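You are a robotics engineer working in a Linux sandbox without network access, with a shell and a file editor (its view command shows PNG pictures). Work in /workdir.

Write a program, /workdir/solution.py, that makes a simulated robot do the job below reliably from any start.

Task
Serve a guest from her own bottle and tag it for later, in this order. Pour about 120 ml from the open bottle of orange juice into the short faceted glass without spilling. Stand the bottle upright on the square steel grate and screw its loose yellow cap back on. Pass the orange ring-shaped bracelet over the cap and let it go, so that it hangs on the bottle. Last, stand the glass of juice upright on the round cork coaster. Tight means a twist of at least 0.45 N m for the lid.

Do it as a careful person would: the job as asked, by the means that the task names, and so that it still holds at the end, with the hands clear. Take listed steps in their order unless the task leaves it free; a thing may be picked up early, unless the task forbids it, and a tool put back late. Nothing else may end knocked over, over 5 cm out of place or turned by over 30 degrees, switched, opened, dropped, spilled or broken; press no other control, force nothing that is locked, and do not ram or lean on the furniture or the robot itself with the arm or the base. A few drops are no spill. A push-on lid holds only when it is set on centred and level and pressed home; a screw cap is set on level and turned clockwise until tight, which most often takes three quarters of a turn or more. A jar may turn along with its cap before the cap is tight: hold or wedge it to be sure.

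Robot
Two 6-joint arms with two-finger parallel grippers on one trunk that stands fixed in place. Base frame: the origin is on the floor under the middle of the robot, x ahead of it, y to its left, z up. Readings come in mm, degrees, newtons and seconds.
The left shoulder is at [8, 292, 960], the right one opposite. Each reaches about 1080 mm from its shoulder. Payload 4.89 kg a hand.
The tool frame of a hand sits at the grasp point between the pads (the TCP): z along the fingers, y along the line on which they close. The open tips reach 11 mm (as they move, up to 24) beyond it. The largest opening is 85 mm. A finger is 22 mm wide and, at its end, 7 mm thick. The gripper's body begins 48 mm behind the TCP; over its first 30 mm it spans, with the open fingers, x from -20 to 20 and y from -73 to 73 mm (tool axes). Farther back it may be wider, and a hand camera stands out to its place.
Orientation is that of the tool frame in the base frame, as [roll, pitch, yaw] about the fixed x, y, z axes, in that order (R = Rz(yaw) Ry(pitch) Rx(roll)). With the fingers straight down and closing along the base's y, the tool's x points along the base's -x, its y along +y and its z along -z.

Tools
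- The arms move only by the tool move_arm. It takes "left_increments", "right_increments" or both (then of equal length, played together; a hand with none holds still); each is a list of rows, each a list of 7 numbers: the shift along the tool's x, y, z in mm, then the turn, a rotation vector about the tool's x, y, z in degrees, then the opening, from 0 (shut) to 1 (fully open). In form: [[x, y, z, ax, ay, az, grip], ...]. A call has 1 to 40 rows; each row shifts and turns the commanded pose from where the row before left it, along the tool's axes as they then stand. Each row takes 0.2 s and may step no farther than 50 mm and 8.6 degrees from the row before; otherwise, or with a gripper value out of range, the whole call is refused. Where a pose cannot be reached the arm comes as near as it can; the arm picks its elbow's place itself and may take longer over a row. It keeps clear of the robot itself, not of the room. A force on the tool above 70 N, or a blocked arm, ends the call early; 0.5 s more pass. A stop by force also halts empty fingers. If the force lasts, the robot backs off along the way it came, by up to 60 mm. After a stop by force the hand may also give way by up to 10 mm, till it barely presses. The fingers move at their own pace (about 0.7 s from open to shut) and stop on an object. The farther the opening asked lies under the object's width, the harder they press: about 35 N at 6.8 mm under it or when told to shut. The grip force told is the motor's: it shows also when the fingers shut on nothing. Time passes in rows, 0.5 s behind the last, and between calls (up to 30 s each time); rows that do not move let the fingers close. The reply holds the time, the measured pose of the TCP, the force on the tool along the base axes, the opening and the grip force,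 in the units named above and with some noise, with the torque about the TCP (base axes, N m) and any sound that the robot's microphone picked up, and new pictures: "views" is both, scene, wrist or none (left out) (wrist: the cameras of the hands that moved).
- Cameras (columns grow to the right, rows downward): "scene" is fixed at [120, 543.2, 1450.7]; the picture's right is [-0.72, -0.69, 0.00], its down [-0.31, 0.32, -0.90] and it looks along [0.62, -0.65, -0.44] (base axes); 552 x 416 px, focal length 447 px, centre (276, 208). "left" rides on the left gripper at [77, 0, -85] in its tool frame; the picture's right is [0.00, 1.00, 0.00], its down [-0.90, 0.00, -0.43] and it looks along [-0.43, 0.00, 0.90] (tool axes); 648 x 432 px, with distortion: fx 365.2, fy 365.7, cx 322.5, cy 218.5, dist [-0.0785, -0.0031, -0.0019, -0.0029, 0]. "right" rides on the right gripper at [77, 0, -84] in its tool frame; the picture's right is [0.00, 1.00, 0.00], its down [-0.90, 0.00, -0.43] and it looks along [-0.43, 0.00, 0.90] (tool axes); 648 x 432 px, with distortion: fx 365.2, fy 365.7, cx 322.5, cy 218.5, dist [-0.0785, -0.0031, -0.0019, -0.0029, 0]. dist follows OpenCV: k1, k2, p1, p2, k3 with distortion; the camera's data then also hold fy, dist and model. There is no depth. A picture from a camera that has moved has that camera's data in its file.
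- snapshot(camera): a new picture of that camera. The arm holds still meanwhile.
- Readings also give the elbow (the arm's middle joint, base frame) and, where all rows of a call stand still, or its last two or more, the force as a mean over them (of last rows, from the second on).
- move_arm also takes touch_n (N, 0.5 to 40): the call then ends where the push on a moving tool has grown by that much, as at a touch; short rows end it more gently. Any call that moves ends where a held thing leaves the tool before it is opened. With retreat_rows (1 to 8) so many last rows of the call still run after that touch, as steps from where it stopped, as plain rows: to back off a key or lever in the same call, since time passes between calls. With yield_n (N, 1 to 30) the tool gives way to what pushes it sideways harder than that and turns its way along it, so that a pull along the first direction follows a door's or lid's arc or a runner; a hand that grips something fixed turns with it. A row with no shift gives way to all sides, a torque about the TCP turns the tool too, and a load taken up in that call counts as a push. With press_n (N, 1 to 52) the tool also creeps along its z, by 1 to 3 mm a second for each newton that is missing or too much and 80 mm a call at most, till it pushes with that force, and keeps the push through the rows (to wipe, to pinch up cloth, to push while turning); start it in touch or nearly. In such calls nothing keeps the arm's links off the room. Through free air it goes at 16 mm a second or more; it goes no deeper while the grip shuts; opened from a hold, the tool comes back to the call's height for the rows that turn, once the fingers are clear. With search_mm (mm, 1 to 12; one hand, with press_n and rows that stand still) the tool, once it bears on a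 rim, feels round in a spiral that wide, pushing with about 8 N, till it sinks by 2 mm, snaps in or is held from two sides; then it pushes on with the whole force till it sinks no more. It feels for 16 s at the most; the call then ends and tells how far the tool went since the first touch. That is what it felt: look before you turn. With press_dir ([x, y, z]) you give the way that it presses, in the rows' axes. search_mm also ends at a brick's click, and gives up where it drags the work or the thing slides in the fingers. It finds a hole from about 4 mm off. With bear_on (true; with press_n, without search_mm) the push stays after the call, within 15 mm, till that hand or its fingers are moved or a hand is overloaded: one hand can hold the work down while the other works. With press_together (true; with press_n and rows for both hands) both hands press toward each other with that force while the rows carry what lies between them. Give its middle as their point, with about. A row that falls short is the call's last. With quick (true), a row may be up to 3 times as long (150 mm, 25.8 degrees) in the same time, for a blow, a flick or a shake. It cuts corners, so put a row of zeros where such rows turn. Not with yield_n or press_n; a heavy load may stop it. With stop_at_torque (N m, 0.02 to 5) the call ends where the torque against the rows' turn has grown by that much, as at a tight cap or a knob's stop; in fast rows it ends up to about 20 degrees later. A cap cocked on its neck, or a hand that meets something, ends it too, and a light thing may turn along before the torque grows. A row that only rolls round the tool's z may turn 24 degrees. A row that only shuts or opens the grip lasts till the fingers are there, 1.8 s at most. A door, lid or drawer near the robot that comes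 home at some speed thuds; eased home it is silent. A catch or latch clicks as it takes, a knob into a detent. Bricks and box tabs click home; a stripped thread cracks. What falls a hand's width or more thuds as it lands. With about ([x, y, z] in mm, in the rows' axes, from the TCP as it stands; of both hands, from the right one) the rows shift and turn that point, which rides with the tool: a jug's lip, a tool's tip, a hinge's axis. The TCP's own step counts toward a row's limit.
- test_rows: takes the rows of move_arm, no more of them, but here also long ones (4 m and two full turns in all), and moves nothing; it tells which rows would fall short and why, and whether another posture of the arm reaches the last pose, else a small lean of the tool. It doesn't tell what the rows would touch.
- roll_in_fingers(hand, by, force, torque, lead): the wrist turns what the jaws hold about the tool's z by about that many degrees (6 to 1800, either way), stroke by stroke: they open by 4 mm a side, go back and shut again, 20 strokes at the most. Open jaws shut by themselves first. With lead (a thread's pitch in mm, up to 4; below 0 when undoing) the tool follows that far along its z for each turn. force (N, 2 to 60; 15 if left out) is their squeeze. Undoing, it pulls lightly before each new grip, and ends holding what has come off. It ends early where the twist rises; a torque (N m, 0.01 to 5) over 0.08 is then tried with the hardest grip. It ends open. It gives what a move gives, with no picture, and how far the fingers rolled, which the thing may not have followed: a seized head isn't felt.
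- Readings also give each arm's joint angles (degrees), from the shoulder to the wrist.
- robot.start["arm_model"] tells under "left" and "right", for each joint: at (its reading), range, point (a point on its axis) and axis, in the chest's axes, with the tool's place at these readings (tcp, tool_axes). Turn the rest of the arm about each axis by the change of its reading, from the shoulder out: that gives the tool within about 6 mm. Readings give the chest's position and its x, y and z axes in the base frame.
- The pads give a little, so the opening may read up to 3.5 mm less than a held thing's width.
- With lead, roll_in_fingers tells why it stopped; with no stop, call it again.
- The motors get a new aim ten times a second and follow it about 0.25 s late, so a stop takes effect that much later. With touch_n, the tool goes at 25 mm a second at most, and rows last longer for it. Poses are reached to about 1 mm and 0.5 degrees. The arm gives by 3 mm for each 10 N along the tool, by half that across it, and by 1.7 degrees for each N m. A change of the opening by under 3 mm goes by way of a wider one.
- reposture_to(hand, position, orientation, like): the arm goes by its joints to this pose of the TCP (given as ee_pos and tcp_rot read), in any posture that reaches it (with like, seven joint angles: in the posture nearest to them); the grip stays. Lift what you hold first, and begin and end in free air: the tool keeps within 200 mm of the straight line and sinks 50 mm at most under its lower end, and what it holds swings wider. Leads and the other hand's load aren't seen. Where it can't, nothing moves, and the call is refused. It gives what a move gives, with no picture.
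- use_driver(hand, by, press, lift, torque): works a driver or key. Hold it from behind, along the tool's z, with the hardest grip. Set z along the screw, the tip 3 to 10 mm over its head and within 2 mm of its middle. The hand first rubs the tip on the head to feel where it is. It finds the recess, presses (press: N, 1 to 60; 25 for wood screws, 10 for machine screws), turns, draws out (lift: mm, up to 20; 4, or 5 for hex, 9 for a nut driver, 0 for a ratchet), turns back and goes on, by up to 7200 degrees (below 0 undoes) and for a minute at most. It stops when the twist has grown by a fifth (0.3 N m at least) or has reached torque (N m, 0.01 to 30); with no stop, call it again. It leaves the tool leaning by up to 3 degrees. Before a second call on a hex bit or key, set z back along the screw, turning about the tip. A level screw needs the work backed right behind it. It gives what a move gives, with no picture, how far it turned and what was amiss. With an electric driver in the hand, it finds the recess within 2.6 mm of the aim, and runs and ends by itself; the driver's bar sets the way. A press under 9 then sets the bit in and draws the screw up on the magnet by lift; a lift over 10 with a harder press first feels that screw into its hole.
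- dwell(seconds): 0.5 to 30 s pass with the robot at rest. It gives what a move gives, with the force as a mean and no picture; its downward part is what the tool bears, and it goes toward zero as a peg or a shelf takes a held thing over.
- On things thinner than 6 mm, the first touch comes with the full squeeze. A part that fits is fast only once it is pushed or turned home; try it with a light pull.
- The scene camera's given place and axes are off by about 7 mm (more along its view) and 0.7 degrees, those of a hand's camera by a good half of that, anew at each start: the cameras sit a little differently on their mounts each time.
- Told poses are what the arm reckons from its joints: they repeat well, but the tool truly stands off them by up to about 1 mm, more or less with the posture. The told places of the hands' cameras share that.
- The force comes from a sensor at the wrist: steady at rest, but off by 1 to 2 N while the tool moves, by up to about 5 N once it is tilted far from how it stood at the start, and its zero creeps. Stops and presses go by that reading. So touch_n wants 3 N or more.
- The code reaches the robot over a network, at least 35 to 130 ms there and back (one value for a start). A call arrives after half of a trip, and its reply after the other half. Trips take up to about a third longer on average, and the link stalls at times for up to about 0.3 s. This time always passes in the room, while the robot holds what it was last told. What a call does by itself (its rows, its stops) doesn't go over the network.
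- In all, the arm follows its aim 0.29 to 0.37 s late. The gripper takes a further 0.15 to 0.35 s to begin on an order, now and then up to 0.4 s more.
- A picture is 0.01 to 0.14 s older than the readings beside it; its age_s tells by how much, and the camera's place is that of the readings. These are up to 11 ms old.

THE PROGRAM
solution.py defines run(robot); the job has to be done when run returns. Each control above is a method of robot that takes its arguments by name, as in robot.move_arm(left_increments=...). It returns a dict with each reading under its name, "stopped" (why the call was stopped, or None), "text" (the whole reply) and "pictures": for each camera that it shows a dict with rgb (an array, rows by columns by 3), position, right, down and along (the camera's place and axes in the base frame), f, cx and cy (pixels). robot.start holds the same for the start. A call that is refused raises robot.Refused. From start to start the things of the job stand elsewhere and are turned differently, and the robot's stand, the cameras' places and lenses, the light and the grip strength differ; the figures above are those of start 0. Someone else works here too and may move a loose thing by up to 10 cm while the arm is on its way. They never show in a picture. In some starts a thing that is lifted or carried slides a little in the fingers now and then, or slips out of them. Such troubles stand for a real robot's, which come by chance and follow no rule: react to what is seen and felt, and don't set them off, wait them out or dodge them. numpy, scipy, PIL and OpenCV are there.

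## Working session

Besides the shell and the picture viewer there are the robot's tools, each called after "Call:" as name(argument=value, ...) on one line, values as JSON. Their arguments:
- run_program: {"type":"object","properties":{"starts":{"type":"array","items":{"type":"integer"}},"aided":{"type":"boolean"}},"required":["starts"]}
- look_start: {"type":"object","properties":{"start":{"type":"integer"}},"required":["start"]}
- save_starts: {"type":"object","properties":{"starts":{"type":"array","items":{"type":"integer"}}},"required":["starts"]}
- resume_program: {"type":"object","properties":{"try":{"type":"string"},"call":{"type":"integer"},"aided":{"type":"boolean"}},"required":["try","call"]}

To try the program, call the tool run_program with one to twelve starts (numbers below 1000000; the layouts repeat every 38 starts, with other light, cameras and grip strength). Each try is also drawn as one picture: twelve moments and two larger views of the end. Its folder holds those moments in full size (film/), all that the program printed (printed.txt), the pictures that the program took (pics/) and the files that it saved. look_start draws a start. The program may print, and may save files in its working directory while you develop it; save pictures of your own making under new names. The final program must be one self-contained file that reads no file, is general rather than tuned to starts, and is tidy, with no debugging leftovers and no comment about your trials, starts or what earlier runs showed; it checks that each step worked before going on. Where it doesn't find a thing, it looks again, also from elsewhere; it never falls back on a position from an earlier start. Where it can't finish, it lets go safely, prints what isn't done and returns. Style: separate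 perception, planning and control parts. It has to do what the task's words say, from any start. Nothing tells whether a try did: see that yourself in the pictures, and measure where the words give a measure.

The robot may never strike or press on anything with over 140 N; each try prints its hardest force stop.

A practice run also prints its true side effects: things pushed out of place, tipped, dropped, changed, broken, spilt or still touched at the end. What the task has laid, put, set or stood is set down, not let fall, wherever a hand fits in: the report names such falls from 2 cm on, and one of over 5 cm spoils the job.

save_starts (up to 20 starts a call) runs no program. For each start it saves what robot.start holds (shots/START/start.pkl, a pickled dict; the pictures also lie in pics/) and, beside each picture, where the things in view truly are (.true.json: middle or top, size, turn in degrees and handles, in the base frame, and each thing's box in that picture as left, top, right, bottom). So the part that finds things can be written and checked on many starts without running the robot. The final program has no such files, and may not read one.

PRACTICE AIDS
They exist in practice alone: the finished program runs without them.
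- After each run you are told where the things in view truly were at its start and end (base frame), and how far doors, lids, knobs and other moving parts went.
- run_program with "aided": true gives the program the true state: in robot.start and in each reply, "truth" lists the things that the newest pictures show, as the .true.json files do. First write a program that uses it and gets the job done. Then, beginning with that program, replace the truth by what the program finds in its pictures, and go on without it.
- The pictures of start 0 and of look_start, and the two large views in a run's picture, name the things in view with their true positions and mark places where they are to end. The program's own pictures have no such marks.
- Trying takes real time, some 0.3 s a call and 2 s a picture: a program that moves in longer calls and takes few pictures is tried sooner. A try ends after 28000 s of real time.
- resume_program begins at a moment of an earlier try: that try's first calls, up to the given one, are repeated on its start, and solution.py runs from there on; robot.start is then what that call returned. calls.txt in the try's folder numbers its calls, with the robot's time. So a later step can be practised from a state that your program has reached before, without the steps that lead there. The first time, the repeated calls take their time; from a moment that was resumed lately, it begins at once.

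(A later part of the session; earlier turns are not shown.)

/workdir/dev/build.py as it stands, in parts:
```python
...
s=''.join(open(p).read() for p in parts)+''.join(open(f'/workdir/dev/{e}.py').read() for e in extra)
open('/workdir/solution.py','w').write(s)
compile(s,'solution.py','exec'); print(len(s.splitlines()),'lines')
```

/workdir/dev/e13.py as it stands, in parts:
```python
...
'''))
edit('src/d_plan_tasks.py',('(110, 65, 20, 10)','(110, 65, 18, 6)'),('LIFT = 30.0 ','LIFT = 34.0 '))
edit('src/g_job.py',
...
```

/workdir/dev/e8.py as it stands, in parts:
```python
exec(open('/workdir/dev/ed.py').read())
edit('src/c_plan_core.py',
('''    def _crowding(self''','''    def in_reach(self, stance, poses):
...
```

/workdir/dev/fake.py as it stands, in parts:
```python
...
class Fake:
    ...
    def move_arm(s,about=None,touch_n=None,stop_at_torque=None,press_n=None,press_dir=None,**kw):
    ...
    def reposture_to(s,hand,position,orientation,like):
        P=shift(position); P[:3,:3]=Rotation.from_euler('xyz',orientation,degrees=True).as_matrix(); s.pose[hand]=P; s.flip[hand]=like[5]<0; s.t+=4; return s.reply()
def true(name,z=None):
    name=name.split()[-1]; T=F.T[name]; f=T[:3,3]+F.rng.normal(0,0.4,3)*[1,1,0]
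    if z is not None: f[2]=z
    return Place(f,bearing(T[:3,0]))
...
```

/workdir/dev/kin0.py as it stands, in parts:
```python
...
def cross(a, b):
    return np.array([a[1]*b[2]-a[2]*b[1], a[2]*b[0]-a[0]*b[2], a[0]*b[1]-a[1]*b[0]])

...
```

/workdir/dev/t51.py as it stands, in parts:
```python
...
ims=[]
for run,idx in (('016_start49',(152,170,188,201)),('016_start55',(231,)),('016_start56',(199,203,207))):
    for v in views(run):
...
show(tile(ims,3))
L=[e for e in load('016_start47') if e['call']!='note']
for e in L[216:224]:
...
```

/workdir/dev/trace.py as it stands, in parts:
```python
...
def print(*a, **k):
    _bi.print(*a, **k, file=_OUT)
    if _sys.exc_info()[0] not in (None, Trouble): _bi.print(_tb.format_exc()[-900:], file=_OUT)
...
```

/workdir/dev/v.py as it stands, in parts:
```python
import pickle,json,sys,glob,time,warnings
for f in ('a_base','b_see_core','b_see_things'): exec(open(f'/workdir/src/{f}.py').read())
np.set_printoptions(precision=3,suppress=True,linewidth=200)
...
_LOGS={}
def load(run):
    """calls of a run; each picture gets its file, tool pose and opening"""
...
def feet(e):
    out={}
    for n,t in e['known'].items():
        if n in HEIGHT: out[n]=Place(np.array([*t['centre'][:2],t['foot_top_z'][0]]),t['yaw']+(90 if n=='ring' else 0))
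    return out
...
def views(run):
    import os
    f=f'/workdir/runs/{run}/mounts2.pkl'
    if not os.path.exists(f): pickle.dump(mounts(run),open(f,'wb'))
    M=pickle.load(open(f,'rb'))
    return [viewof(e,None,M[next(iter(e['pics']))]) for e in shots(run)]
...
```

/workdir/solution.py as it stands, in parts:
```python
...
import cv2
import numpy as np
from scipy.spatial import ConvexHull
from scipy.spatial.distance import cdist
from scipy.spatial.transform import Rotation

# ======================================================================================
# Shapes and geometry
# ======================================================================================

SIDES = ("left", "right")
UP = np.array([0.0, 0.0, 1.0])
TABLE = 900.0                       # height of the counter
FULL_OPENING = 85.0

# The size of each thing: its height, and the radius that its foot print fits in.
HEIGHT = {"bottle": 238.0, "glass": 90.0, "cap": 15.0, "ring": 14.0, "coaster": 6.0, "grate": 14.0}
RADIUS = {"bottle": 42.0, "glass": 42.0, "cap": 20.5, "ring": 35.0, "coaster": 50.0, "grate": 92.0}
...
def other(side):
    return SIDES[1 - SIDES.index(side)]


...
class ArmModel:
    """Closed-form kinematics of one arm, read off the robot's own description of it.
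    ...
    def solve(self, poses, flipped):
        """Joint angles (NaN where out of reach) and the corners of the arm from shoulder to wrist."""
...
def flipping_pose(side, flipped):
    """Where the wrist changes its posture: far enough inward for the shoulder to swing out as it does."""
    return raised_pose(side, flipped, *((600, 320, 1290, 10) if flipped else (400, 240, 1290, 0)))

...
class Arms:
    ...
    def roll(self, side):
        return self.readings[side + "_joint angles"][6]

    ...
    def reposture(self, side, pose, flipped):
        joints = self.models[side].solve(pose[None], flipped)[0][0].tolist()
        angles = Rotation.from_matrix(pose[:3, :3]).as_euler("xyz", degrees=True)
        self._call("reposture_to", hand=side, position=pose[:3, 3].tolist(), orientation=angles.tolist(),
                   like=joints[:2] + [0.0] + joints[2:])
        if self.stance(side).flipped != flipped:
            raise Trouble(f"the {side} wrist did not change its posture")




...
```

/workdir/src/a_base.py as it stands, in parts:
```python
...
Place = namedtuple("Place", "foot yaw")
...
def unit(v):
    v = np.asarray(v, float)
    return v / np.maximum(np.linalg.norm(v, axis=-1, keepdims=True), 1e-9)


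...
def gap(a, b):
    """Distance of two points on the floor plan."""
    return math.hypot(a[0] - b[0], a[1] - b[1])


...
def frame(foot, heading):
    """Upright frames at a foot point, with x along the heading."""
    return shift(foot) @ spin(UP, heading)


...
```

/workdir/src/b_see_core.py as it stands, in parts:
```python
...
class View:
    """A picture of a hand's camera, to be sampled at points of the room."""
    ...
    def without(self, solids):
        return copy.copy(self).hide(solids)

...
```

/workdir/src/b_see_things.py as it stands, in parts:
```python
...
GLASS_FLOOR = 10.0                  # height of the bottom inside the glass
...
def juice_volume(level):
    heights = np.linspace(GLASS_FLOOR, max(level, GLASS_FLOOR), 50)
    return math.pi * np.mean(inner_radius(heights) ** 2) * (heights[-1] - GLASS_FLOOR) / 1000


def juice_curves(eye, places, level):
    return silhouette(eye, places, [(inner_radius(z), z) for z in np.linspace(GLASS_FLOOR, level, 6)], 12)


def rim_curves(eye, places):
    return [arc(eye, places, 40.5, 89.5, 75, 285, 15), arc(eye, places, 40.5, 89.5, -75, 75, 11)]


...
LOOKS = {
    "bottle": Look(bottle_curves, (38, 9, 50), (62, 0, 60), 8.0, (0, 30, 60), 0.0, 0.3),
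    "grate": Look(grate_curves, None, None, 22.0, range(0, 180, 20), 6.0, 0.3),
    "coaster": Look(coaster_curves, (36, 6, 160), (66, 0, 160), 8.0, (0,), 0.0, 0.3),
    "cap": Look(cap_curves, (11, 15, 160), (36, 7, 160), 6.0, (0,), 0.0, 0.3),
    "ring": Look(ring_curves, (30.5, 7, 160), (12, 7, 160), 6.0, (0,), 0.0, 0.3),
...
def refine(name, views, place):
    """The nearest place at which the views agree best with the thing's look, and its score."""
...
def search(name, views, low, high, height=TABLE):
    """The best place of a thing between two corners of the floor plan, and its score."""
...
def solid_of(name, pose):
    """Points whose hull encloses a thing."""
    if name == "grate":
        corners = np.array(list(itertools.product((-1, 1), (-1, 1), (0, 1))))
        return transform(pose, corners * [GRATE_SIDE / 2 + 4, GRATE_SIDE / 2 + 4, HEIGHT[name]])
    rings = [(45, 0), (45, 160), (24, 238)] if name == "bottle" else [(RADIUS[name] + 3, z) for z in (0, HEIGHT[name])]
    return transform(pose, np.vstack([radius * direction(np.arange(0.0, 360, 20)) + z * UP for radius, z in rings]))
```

View /workdir/dev/m.png

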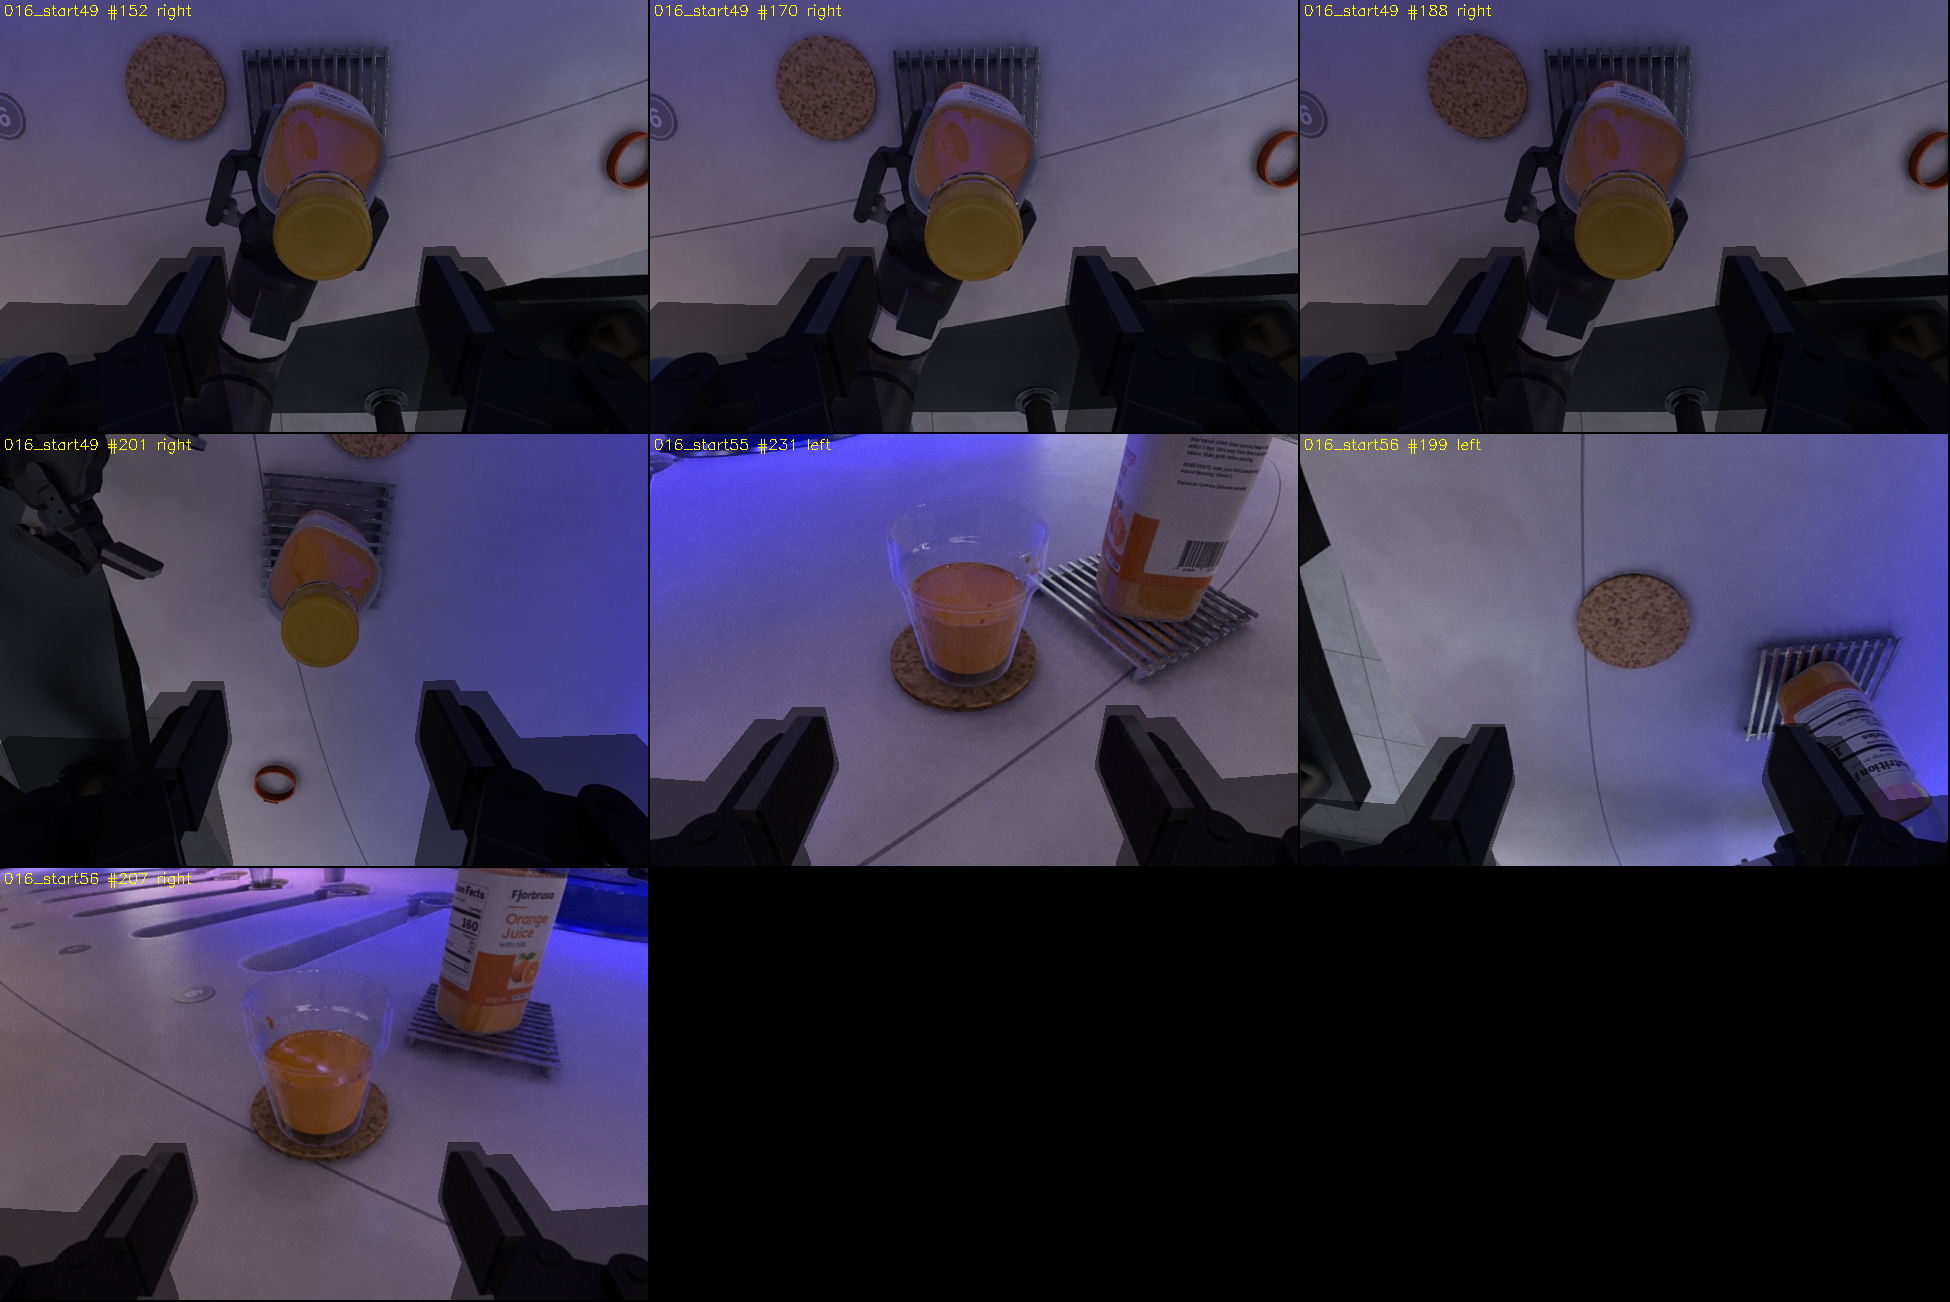

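```bash
cd /workdir; cat > dev/t52.py <<'E'
exec(open('/workdir/dev/v.py').read())
import os
D=[]
for run in sorted(os.listdir('/workdir/runs')):
    if int(run[:3])<10 or not os.path.exists(f'/workdir/runs/{run}/log.pkl'): continue
    L=load(run); notes=[e for e in L if e['call']=='note' and e.get('what')=='spot' and e['name']=='glass' and e['juice']>30]
    if not notes: continue
    V={v.e['n']:v for v in views(run)}
    for nt in notes:
        v=V.get(nt['n'])
        if v is None or 'glass' not in v.e['truth']: continue
        F=feet(v.e)
        if run=='016_start55' and nt['n']>260: continue
        D.append(dict(run=run,n=nt['n'],file=v.e['pics'][v.side]['file'],pic=v.e['pics'][v.side],tool=v.tool,opening=v.opening,mount=np.linalg.inv(v.tool)@v.camera,F={k:tuple(p) for k,p in F.items()},juice=nt['juice']))
    _LOGS.clear()
pickle.dump(D,open('/workdir/dev/served.pkl','wb')); print(len(D))
E
python dev/t52.py
```

```text
67
```

```bash
cd /workdir; cat > dev/t53.py <<'E'
exec(open('/workdir/dev/v.py').read())
D=pickle.load(open('/workdir/dev/served.pkl','rb'))
def mk(d):
    p=dict(d['pic']); p['rgb']=cv2.imread(d['file'])[:,:,::-1]; return View(p,d['tool'],d['opening'],d['mount'])
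def level_of(ml):
    z=np.arange(GLASS_FLOOR,90.0); return np.interp(ml,[juice_volume(h) for h in z],z)
variants={
 'old':lambda lv:(lambda eye,pl: juice_curves(eye,pl,50.0)[:1]+rim_curves(eye,pl)),
 'juice':lambda lv:(lambda eye,pl: juice_curves(eye,pl,lv)),
 'juice+rim':lambda lv:(lambda eye,pl: juice_curves(eye,pl,lv)+rim_curves(eye,pl)),
}
R={k:[] for k in variants}
rng=np.random.default_rng(0)
for d in D:
    v=mk(d); true=Place(*d['F']['glass']); known=Place(true.foot+np.r_[rng.normal(0,3,2),0],0)
    if 'bottle' in d['F'] and gap(d['F']['bottle'][0],v.eye)<gap(true.foot,v.eye)+20: v=v.without([solid_of('bottle',frame(*d['F']['bottle']))])
    out=[]
    for k,f in variants.items():
        LOOKS['x']=LOOKS['served glass']._replace(curves=f(level_of(d['juice'])))
        st=refine('x',[v],known); mv=search('x',[v],known.foot[:2]-125,known.foot[:2]+125,known.foot[2])
        p,s=mv if mv[1]>1.1*st[1] else st
        ax=unit((true.foot-v.eye)*[1,1,0]); e=p.foot-true.foot
        R[k].append((e@ax,np.cross(ax,e)[2],s)); out.append('%5.1f %5.1f s%.2f'%R[k][-1])
    print(d['run'][1:],d['n'],'z%d d%3d'%(true.foot[2],gap(true.foot,v.eye)),' | '.join(out))
for k,r in R.items():
    r=np.array(r); print(k,'med',np.median(r,0),'rms',np.sqrt((r[:,:2]**2).mean(0)),'max',np.abs(r[:,:2]).max(0),'min s',r[:,2].min())
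E
python dev/t53.py
```

```text
12_start20 181 z900 d205  -0.6   1.6 s0.37 |  -3.4   1.8 s0.70 |  -0.6   1.6 s0.42
12_start20 186 z900 d175  -2.5   1.1 s0.39 |  -2.8   0.7 s0.67 |  -2.5   1.1 s0.45
12_start20 189 z900 d128  -1.4   1.2 s0.41 |  -2.0   0.6 s0.66 |  -1.4   1.1 s0.48
12_start20 199 z900 d175   0.2   1.3 s0.44 |  -2.1   0.4 s0.69 |  -3.2   0.2 s0.46
12_start20 202 z900 d187   0.7   0.2 s0.41 |   1.4  -0.0 s0.65 |   1.0   0.1 s0.45
12_start20 204 z900 d137   0.0   0.2 s0.44 |   0.8   0.7 s0.58 |   0.3   0.1 s0.44
12_start20 217 z906 d188   3.8  -1.8 s0.35 |   1.3  -1.1 s0.63 |   3.6  -1.6 s0.41
12_start3 182 z900 d186   0.3  -1.3 s0.43 |  -1.5   0.4 s0.69 |   0.0  -1.0 s0.46
12_start3 185 z900 d137   0.8  -0.5 s0.41 |  -1.4  -0.0 s0.68 |  -0.1  -0.2 s0.45
12_start3 199 z906 d187   0.3   2.6 s0.43 |  -1.1   1.0 s0.70 |   0.4   2.6 s0.47
12_start8 188 z900 d183   0.5  -1.1 s0.44 |  -2.1  -0.4 s0.68 |  -0.9  -1.5 s0.44
12_start8 190 z900 d137  -1.0  -1.4 s0.46 |  -1.4   0.1 s0.68 |  -0.8  -1.1 s0.48
12_start8 203 z906 d187   1.6   0.8 s0.44 |  -1.6   0.4 s0.65 |   0.7   0.6 s0.44
15_start38 215 z900 d186  -0.9  -0.7 s0.51 |  -2.4   0.1 s0.71 |  -1.0  -0.7 s0.54
15_start38 218 z900 d137  -0.4  -0.6 s0.47 |  -1.8   0.3 s0.69 |  -0.5   0.7 s0.49
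15_start38 242 z906 d189  -1.4  -0.4 s0.54 |  -2.9   0.4 s0.69 |  -1.4  -0.4 s0.57
15_start43 196 z900 d190   0.8   1.4 s0.43 |   0.5   0.1 s0.67 |   0.9   1.1 s0.47
15_start43 198 z900 d139   3.3   2.0 s0.35 |   0.2   0.2 s0.64 |   1.3   0.2 s0.38
15_start43 219 z906 d190   0.6  -2.2 s0.41 |  -1.1   0.5 s0.66 |   0.9  -2.0 s0.45
15_start45 231 z900 d188   0.3  -0.6 s0.48 |  -2.2  -0.1 s0.71 |  -2.0  -1.0 s0.51
15_start45 233 z900 d138  -1.0  -1.1 s0.49 |  -1.8  -0.2 s0.71 |  -0.8  -0.9 s0.52
15_start45 254 z906 d188  -1.5   0.8 s0.51 |  -2.1   0.3 s0.72 |  -1.5   0.7 s0.55
15_start51 194 z900 d187   0.1  -0.4 s0.42 |  -1.8  -0.3 s0.68 |  -0.4  -0.4 s0.46
15_start51 196 z900 d137   1.4  -1.0 s0.39 |  -1.6  -0.1 s0.67 |  -0.1  -1.3 s0.41
15_start51 216 z906 d186   0.9   0.8 s0.52 |  -1.7   0.6 s0.67 |   0.6   0.5 s0.54
15_start52 194 z900 d187   2.8  -0.5 s0.42 |   0.2  -0.3 s0.62 |   2.8  -0.5 s0.44
15_start52 196 z900 d137   2.3  -1.2 s0.34 |  -1.4   1.0 s0.61 |  -1.0  -1.0 s0.36
15_start52 216 z906 d188   0.7  -1.0 s0.42 |  -1.4   0.0 s0.59 |   0.7  -1.0 s0.42
15_start57 203 z900 d191   1.5  -2.7 s0.42 |   0.1  -2.7 s0.69 |   1.3  -2.7 s0.47
15_start57 205 z900 d139  -0.8  -3.1 s0.38 |  -0.3  -1.9 s0.68 |  -0.8  -3.0 s0.42
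15_start57 225 z906 d192   2.3  -2.6 s0.43 |  -0.8  -2.6 s0.65 |   2.1  -2.5 s0.47
15_start72 217 z900 d183   1.6   0.7 s0.46 |  -1.2   0.5 s0.69 |   1.1   0.5 s0.48
15_start72 219 z900 d135   1.9   0.9 s0.34 |  -1.2   0.3 s0.67 |   1.6   0.8 s0.35
15_start72 240 z906 d185   0.6  -1.1 s0.42 |  -1.5  -0.0 s0.70 |   0.4  -1.1 s0.45
16_start44 232 z900 d188   1.4  -1.1 s0.39 |  -0.0   0.2 s0.68 |   1.2  -1.0 s0.44
16_start44 234 z900 d138   1.4  -0.5 s0.36 |  -0.4   0.1 s0.66 |   1.3  -0.6 s0.41
16_start44 249 z906 d189   1.3   1.6 s0.42 |  -0.8   0.2 s0.68 |   0.4   1.2 s0.46
16_start47 203 z900 d191   1.6   0.4 s0.48 |   0.0   0.8 s0.72 |   1.4   0.6 s0.52
16_start47 205 z900 d139  -0.7   0.6 s0.47 |  -0.5   0.5 s0.67 |  -1.0   0.6 s0.52
16_start49 223 z900 d187   2.9   0.5 s0.33 |   0.9   0.7 s0.65 |   2.9   0.5 s0.39
16_start49 225 z900 d135  -1.3  -0.1 s0.44 |   0.5   0.3 s0.61 |   1.7  -0.2 s0.42
16_start49 241 z906 d189   1.9   1.1 s0.42 |   0.1   0.9 s0.67 |   1.7   1.0 s0.48
16_start54 174 z900 d183   1.7  -0.5 s0.34 |   0.0  -0.3 s0.70 |   1.4  -0.2 s0.39
16_start54 176 z900 d134  -0.3   0.1 s0.34 |  -0.1  -0.6 s0.70 |  -0.4   0.2 s0.40
16_start54 190 z906 d186   2.0   0.1 s0.39 |  -0.5  -0.2 s0.70 |   1.9   0.2 s0.44
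16_start55 214 z900 d187   1.0   1.1 s0.33 |   0.5   1.7 s0.67 |   1.1   1.0 s0.40
16_start55 217 z900 d125  -0.8   0.9 s0.32 |   0.2   0.3 s0.64 |  -0.8   0.9 s0.36
16_start55 231 z906 d182   2.3  -1.2 s0.37 |  -0.4   1.1 s0.65 |   2.2  -1.1 s0.41
16_start55 233 z906 d183   2.2  -0.5 s0.37 |  -0.3   1.3 s0.65 |   2.0  -0.4 s0.42
16_start55 235 z906 d120   1.6  -1.4 s0.33 |  -0.1  -0.0 s0.61 |   1.5  -1.2 s0.35
16_start55 238 z906 d154   2.9  -1.2 s0.31 |  -0.1   0.4 s0.66 |   1.4  -1.6 s0.35
16_start55 241 z906 d164   5.2  -0.5 s0.37 |  -0.2   1.0 s0.69 |   3.6  -0.6 s0.36
16_start55 243 z906 d114  -1.9  -0.6 s0.28 |  -0.8   0.2 s0.66 |  -1.0   1.4 s0.31
16_start55 252 z906 d184  -1.0   0.5 s0.33 |   0.0   1.1 s0.67 |   0.7   0.8 s0.38
16_start55 254 z906 d127   0.8  -0.9 s0.31 |  -0.4  -0.3 s0.62 |   0.6  -0.0 s0.36
16_start56 191 z900 d188   2.9  -0.3 s0.36 |  -0.4  -0.0 s0.70 |   0.1  -0.4 s0.43
16_start56 193 z900 d142   4.3  -1.0 s0.35 |  -0.5   0.2 s0.68 |   1.4   1.4 s0.32
16_start56 207 z906 d189   1.9  -0.1 s0.42 |  -1.2   0.2 s0.70 |   0.5  -0.1 s0.46
16_start59 193 z900 d191   0.3   0.2 s0.46 |  -0.9   0.4 s0.71 |   0.2   0.2 s0.51
16_start59 195 z900 d137   1.4  -2.3 s0.37 |  -1.1  -0.1 s0.66 |   1.1   0.0 s0.40
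16_start59 205 z900 d185   1.8  -0.7 s0.39 |  -1.2   0.7 s0.69 |   1.3  -0.4 s0.43
16_start59 210 z900 d196  -2.5  -0.5 s0.45 |  -2.5  -0.8 s0.66 |  -2.5  -0.4 s0.50
16_start59 212 z900 d144  -1.1  -1.2 s0.48 |  -2.6  -0.7 s0.67 |  -1.9  -0.7 s0.50
16_start59 230 z906 d194  -0.5  -1.4 s0.46 |  -2.5  -1.0 s0.67 |  -1.1  -1.1 s0.49
16_start77 233 z900 d189  -1.0   1.9 s0.40 |  -0.8   1.2 s0.70 |  -0.9   1.8 s0.45
16_start77 235 z900 d143  -0.7   1.7 s0.44 |  -1.0   1.0 s0.69 |  -0.6   1.7 s0.48
16_start77 249 z906 d193  -1.0  -1.8 s0.36 |  -1.5   0.4 s0.68 |  -1.2  -1.8 s0.40
old med [ 0.727 -0.471  0.414] rms [1.761 1.236] max [5.241 3.1  ] min s 0.27870771288871765
juice med [-0.897  0.245  0.674] rms [1.386 0.812] max [3.427 2.653] min s 0.5801922678947449
juice+rim med [ 0.446 -0.178  0.445] rms [1.467 1.139] max [3.584 3.032] min s 0.30829918384552
```

```bash
cd /workdir; cat dev/mkresume.py | head -40; cat > dev/t54.py <<'E'
exec(open('/workdir/dev/v.py').read())
for f in ('c_plan_core','d_plan_tasks'): exec(open(f'/workdir/src/{f}.py').read())
L=load('016_start47'); st=L[0]['r']
m=ArmModel(st,'right'); out={}
for fl in (True,False):
    pose=flipping_pose('right',fl); j=m.solve(pose[None],fl)[0][0].tolist()
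    out[fl]=dict(hand='right',position=pose[:3,3].tolist(),orientation=Rotation.from_matrix(pose[:3,:3]).as_euler('xyz',degrees=True).tolist(),like=j[:2]+[0.0]+j[2:])
src='''
A=%r
import numpy as np
from scipy.spatial.transform import Rotation
def run(robot):
    def go(fl,tag):
        try:
            r=robot.reposture_to(**A[fl]); print(tag,'ok',r['time'],r['right_joint angles']); return True
        except robot.Refused as e: print(tag,'refused',e); return False
    for i in range(3):
        if go(True,'same %%d'%%i): go(False,'back')
    R=Rotation.from_euler('xyz',robot.start['left_tcp_rot'],degrees=True).as_matrix()
    for k in range(4):
        robot.move_arm(left_increments=[[*(R.T@[0,0,10.]).tolist(),0,0,0,0]]*(1+2*k))
        if go(True,'left lifted %%d'%%k): go(False,'back')
'''%out
open('/workdir/solution.py','w').write(src); print(out)
for run in ('016_start47','016_start49','016_start55'):
  for e in load(run):
    if e['call']=='reposture_to': print(run,e['n'],e['kw']['hand'],e['r'][e['kw']['hand']+'_joint angles'],e['r'][other(e['kw']['hand'])+'_ee_pos'])
E
python dev/t54.py
```

```text
"""python dev/mkresume.py RUN CALL : writes dev/resume.py, which restores the job's state noted at (or last before) that call"""
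import sys,pickle,base64,numpy as np
run,call=sys.argv[1],int(sys.argv[2])
L=pickle.load(open(f'/workdir/runs/{run}/log.pkl','rb'))
st=[e for e in L if e.get('what')=='state' and e['n']<=call]
def plain(x):
    if isinstance(x,np.ndarray): return {'_a':x.tolist()}
    if isinstance(x,np.generic): return x.item()
    if isinstance(x,dict): return {k:plain(v) for k,v in x.items()}
    if isinstance(x,(list,tuple,set)): return [plain(v) for v in x]
    return x
s=st[-1] if st else {}
if len(sys.argv)>3: exec(open(sys.argv[3]).read())
S=dict(start={k:L[0]['r'][k] for k in ('arm_model','chest position')},state=s)
open('/workdir/dev/resume.py','w').write('''
def _un(x):
    if isinstance(x, dict): return np.array(x['_a']) if '_a' in x else {k: _un(v) for k, v in x.items()}
    return [_un(v) for v in x] if isinstance(x, list) else x
_S = _un(%r)
def _binit(b, robot):
    s = _S['state']; robot.start = {**robot.start, **_S['start']}
    b.arms = Arms(robot); b.mounts = s['mounts']; b.places = {k: Place(*v) for k, v in s['places'].items()}
    b.lost = set(s.get('lost', ())); b.floor = TABLE; b.juice = s['juice']; b.latest = {}
    b.arms.command = s['command']; b.arms.load = {k: v and Load(*v) for k, v in s['load'].items()}
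    for k, v in _EXTRA.items(): setattr(b, k, v)
_EXTRA = {}
Bench.__init__ = _binit
_jinit = Job.__init__
def _jinit2(j, robot):
    _jinit(j, robot); j.achieved = set(_S['state']['achieved'])
    if _S['state'].get('shaken'): j.bench.recover()
Job.__init__ = _jinit2
'''%plain(S))
print('state of call',s.get('n'),s.get('step'))
{True: {'hand': 'right', 'position': [600.0, -320.0, 1290.0], 'orientation': [180.0, -70.0, -10.000000000000002], 'like': [0.9867201596172777, -4.1027467651053655, 0.0, 81.9776852582784, -32.47483839058489, -100.30678597659251, 3.7996552628454197]}, False: {'hand': 'right', 'position': [400.0, -240.0, 1290.0], 'orientation': [180.0, 0.0, 180.0], 'like': [7.513238069116142, -13.350743955827113, 0.0, 79.5267603181602, 66.16893560150771, 90.0044529711871, 7.510319121628356]}}
016_start47 10 left [0.9, -4.1, 0.0, 81.9, -32.6, -100.2, 3.7] [359.8, -320.0, 1289.9]
016_start47 21 right [0.8, -4.3, 0.0, 82.2, -32.3, -100.0, 3.8] [560.2, 420.7, 1279.4]
016_start47 128 right [7.2, -13.4, 0.0, 79.6, 66.1, 89.7, 7.3] [560.0, 420.0, 1279.7]
016_start47 151 left [7.4, -13.2, 0.0, 79.4, 65.9, 90.0, 7.5] [362.1, -321.1, 1288.9]
016_start47 154 right [0.8, -4.1, 0.0, 81.9, -32.5, -99.9, 3.7] [360.5, 319.2, 1290.3]
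016_start47 180 right [7.5, -13.2, 0.0, 79.3, 66.0, 90.1, 7.4] [360.1, 319.6, 1290.3]
016_start47 201 left [0.8, -4.1, 0.0, 82.0, -32.3, -100.1, 3.7] [361.5, -320.0, 1290.6]
016_start49 9 left [0.9, -4.0, 0.0, 81.7, -32.8, -100.2, 3.6] [359.6, -319.9, 1290.0]
016_start49 20 right [1.0, -4.0, 0.0, 81.8, -32.6, -100.2, 3.8] [560.6, 420.1, 1279.8]
016_start49 122 right [7.6, -13.4, 0.0, 79.5, 66.1, 90.0, 7.5] [559.3, 419.9, 1281.0]
016_start55 9 left [0.9, -4.1, 0.0, 82.0, -32.3, -100.1, 3.6] [360.0, -319.4, 1289.7]
016_start55 20 right [1.0, -4.2, 0.0, 82.2, -32.0, -100.3, 3.7] [560.1, 420.4, 1278.7]
016_start55 139 left [7.5, -13.2, 0.0, 79.2, 65.9, 90.0, 7.7] [560.2, -420.0, 1279.9]
016_start55 168 right [7.7, -13.2, 0.0, 79.4, 66.1, 90.2, 7.6] [360.3, 319.8, 1290.8]
016_start55 171 left [0.9, -4.1, 0.0, 81.9, -32.5, -100.1, 3.7] [360.0, -319.8, 1289.6]
```

Call:
resume_program(try="016_start47", call=222)

```text
start 47: the program ran to its end; ended at 374 s after 17 calls; force stops 0; side effects: used glass is still touched; picture: runs/017_start47/film.png
truly, at the start (base frame, mm): orange juice bottle middle [1059.0, -187.0, 1016.0], turned -52.0 degrees; faceted glass middle [866.0, 39.0, 945.0], turned -67.0 degrees; drip tray grate middle [671.0, 77.0, 907.0], turned 25.0 degrees; guest bracelet middle [770.0, -142.0, 907.0], turned 153.0 degrees; coaster middle [879.0, 306.0, 903.0], turned -97.0 degrees
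truly, at the end (base frame, mm): orange juice bottle middle [670.0, 72.0, 1030.0], turned -47.0 degrees; faceted glass middle [866.0, 39.0, 1139.0], turned -67.0 degrees; drip tray grate middle [671.0, 77.0, 907.0], turned 25.0 degrees; guest bracelet middle [670.0, 73.0, 1101.0], turned -172.0 degrees; coaster middle [879.0, 306.0, 903.0], turned -97.0 degrees; lid middle [670.0, 72.0, 1143.0], turned -21.0 degrees
same 0 refused it found no way there; nothing moved
same 1 ok 318.7 [1.1, -4.0, 0.0, 81.7, -32.9, -100.4, 3.9]
back ok 323.2 [7.7, -13.2, 0.0, 79.4, 66.1, 90.2, 7.4]
same 2 ok 327.8 [1.1, -4.2, 0.0, 82.2, -32.1, -100.4, 3.8]
back ok 332.3 [7.5, -13.2, 0.0, 79.3, 65.9, 90.0, 7.7]
left lifted 0 ok 337.7 [1.2, -3.9, 0.0, 81.7, -32.7, -100.7, 4.0]
back ok 342.3 [7.5, -13.2, 0.0, 79.3, 65.9, 89.9, 7.6]
left lifted 1 ok 348.0 [1.1, -4.2, 0.0, 82.2, -32.1, -100.3, 3.9]
back ok 352.5 [7.7, -13.4, 0.0, 79.6, 66.4, 90.1, 7.9]
left lifted 2 ok 358.7 [1.1, -4.1, 0.0, 81.9, -32.6, -100.4, 3.9]
back ok 363.2 [7.5, -13.3, 0.0, 79.5, 66.1, 89.9, 7.6]
left lifted 3 ok 369.8 [1.1, -4.0, 0.0, 81.9, -32.5, -100.5, 3.9]
back ok 374.3 [7.5, -13.4, 0.0, 79.5, 66.2, 89.7, 7.7]
```

```bash
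cd /workdir; grep -v screw runs/016_start44/trace.txt | sed -n '/stand_bottle/,/tighten_cap/p' | cut -c1-160; grep -v screw runs/016_start44/trace.txt | sed -n '/hang_brace/,/serve_glass/p' | cut -c1-160; grep -v screw runs/016_start55/trace.txt | sed -n '/stand_bottle/,/hang_b/p' | cut -c1-160; cat runs/016_start44/printed.txt | cut -c1-200 | head -30; tail -30 dev/trace.py | cut -c1-220
```

```text
 114 #102 ===== stand_bottle juice 118
 116 #104 spot r grate off 3.7 err [-4.7 -3.1] 
 121 #106 hold bottle true-believed [-1.5  1.2  0.2] tilt 0/0  
same? grate True seen 0.59 corr 0.92 
same? grate True seen 0.45 corr 0.92 
 132 #112 spot l bottle off 1.0 err [ 1.2 -1.2] yaw 5 
 132 #112 ===== set_cap_on juice 118
 146 #117 spot l cap off 2.0 err [-0.4 -0.5] 
 149 #119 spot l cap off 1.3 err [ 0.8 -0. ] 
 154 #122 seized cap left dip 75 width 40.4 force 40.5
 156 #124 hold cap true-believed [-0.5  0.7  0. ] tilt 0/0  
upside down? False [600.0, -78.0, 941.0, 0]
Setback: the left arm was stopped in row 15 (left hand): the held thing left the tool; the commanded pose is now the measured one.
 170 #132 found cap [543.   26.7 900. ] err [-2.   0.7] TILT 180
 170 #132 ===== set_cap_on juice 118
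 176 #135 spot l cap off 4.0 err [ 1.1 -1.9] TILT 180 
 178 #137 spot l cap off 0.5 err [ 1.3 -2.4] TILT 180 
 183 #140 seized cap left dip 75 width 40.4 force 40.2
 185 #142 hold cap true-believed [-1.8  2.3 -0.2] tilt 180/0  SLID?
upside down? True [545.0, 26.0, 941.0, 180]
 201 #147 hold cap true-believed [-0.5 -0.7  0.3] tilt 90/90  
 211 #150 release cap at [-175.6  257.4    2.1]
Setback: the cap cannot be brought over the bottle.
 231 #158 hold cap true-believed [2.4 1.1 0.2] tilt 1/0  
 237 #159 release cap at [ -73.7 -194.1 -238.2]
 241 #162 spot r cap off 0.7 err [-2.1 -1.2] 
 241 #162 ===== set_cap_on juice 118
 248 #165 spot l cap off 2.8 err [-0.   0.6] 
 252 #168 spot l cap off 0.3 err [0.3 0.4] 
 256 #171 seized cap left dip 75 width 40.4 force 41.2
 259 #173 hold cap true-believed [-0.9 -0.6  0.1] tilt 0/0  
upside down? False [732.0, -89.0, 942.0, 0]
 266 #176 hold cap true-believed [-0.8  0.7 -0.1] tilt 1/0  
 266 #176 collar err [ 0.7 -1.2] yaw 5
 269 #178 hold cap true-believed [-1.   0.2  0.5] tilt 0/0  
 269 #178 collar err [ 0.4 -1.2] yaw 5
peck aim [0. 0.] after []
 272 #180 release cap at [-0.2 -0.1 -0.5]
on bottle? cap True score 0.66 off 2.7
 277 #183 ===== tighten_cap juice 118
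 331 #207 ===== hang_bracelet juice 118
 347 #212 spot r ring off 0.6 err [-1.1 -4.3] 
 349 #214 spot r ring off 1.6 err [-2.7 -4.3] 
 354 #217 seized ring right dip 60 width 62.0 force 41.3
 356 #219 hold ring true-believed [3.4 4.2 0.4] tilt 0/0  SLID?
 363 #221 hold ring true-believed [ 2.6  4.8 -0.2] tilt 1/0  SLID?
 363 #221 cap seen, off 5.9 err [-3.4 -4.5] yaw 4 [714.0, 119.0, 1143.0, 0]
 371 #224 release ring at [-0.1  0.5  1.3]
on bottle? ring True score 0.25 off 1.4
 375 #227 ===== serve_glass juice 118
 151 #126 ===== stand_bottle juice 120
 153 #128 spot r grate off 3.5 err [-0.7 -1.5] 
 158 #130 hold bottle true-believed [-4.   1.8  2.8] tilt 0/0  SLID?
same? grate True seen 0.56 corr 0.68 
same? grate True seen 0.45 corr 0.69 
 169 #136 spot l bottle off 2.3 err [ 3.9 -2.8] yaw -7 
 169 #136 ===== set_cap_on juice 120
 186 #141 spot l cap off 7.3 err [ 2.8 -0.3] 
 189 #144 spot l cap off 0.1 err [ 2.6 -0.3] 
 194 #147 seized cap left dip 75 width 40.5 force 42.8
 196 #149 hold cap true-believed [-2.8 -0.2  0. ] tilt 0/0  
upside down? False [750.0, 36.0, 941.0, 0]
 205 #152 hold cap true-believed [ 2.2 -0.9  0.6] tilt 0/0  
 205 #152 collar err [-0.6  0.4] yaw -7
 208 #154 hold cap true-believed [ 1.5 -1.2 -0.4] tilt 0/0  
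 208 #154 collar err [-0.6  0.5] yaw -7
peck aim [0. 0.] after []
peck aim [0.8 0.2] after [[-0.5 -0.5]]
peck aim [-0.5  0.8] after [[1.1 0.1]]
peck aim [-1.8  0. ] after [[-0.6  1. ]]
 220 #162 release cap at [-1.9 -0.4 -0.6]
on bottle? cap True score 0.64 off 3.1
 225 #165 ===== tighten_cap juice 120
 245 #173 spot l bottle off 7.8 err [ 6.1 -4.6] yaw -7 
 248 #175 spot l bottle off 1.4 err [ 7.3 -5.1] yaw -7 
 255 #178 seized bottle left dip 0 width 74.5 force 42.3
 260 #180 cap seen, off 4.3 err [ 7.7 -4. ] yaw -7 [629.0, -5.0, 1146.0, 0]
 292 #193 cap seen, off 9.1 err [0.4 1.5] yaw -4 [630.0, -4.0, 1143.0, 0]
 292 #193 ===== hang_bracelet juice 120
 170 #132 found cap [543.   26.7 900. ] err [-2.   0.7] TILT 180
 176 #135 spot l cap off 4.0 err [ 1.1 -1.9] TILT 180 
 178 #137 spot l cap off 0.5 err [ 1.3 -2.4] TILT 180 
 185 #142 hold cap true-believed [-1.8  2.3 -0.2] tilt 180/0  SLID?
Setback: the cap cannot be brought over the bottle.
 356 #219 hold ring true-believed [3.4 4.2 0.4] tilt 0/0  SLID?
 363 #221 hold ring true-believed [ 2.6  4.8 -0.2] tilt 1/0  SLID?
 422 #249 ===== leave juice 118
calls 256 pics 97 wall 1930 cpu 24 sim 432.9
def looks_the_same(before, after, name, foot):
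    points = foot + np.insert(grid((2.0, 2.0), int(0.45 * RADIUS[name]) + 4), 2, HEIGHT[name], axis=1)
    a, b = (view.sample(fine_detail, points) for view in (before, after)); seen = np.isfinite(a + b)
    r = _lts(before, after, name, foot); print('same?', name, r, 'seen %.2f corr %.2f' % (seen.mean(), np.corrcoef(a[seen], b[seen])[0, 1] if seen.sum() > 9 else 0), '' if r else 'MOVED?'); return r
_lob = lies_on_bottle
def lies_on_bottle(name, view, foot):
    r = _lob(name, view, foot); p, s = refine(name, [view], Place(foot + SEAT[name] * UP, 0.0)); print('on bottle?', name, r, 'score %.2f off %.1f' % (s, gap(p.foot, foot))); return r
_iud = is_upside_down
def is_upside_down(view, cap):
    r = _iud(view, cap); print('upside down?', r, _true('cap')); return r
def _step(f):
    def g(j):
        b = j.bench
        note(what='state', step=f.__name__, n=_n(), places={k: tuple(v) for k, v in b.places.items()}, mounts=dict(b.mounts), juice=b.juice,
             load={k: v and tuple(v) for k, v in b.arms.load.items()}, command=dict(b.arms.command), achieved=set(j.achieved))
        print(_t(b), '=====', f.__name__, 'juice %.0f' % b.juice); return f(j)
    return g
for _m in ('pour', 'stand_bottle', 'set_cap_on', 'tighten_cap', 'hang_bracelet', 'serve_glass', 'leave'): setattr(Job, _m, _step(getattr(Job, _m)))
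SETBACKS = 3
import io as _io, builtins as _bi
_OUT = _io.StringIO()
def print(*a, **k):
    _bi.print(*a, **k, file=_OUT)
    if _sys.exc_info()[0] not in (None, Trouble): _bi.print(_tb.format_exc()[-900:], file=_OUT)
_run2 = run
def run(robot):
    try: _run2(robot)
    finally:
        s = _OUT.getvalue(); open('trace.txt', 'w').write(s)
        _bi.print('\n'.join([l[:160] for l in s.splitlines() if any(w in l for w in ('Setback', 'Not done', 'While', 'MOVED', 'SLID', 'TILT', 'Error', 'File', 'calls', 'leave', 'WEIGHT'))][-9:]))
```

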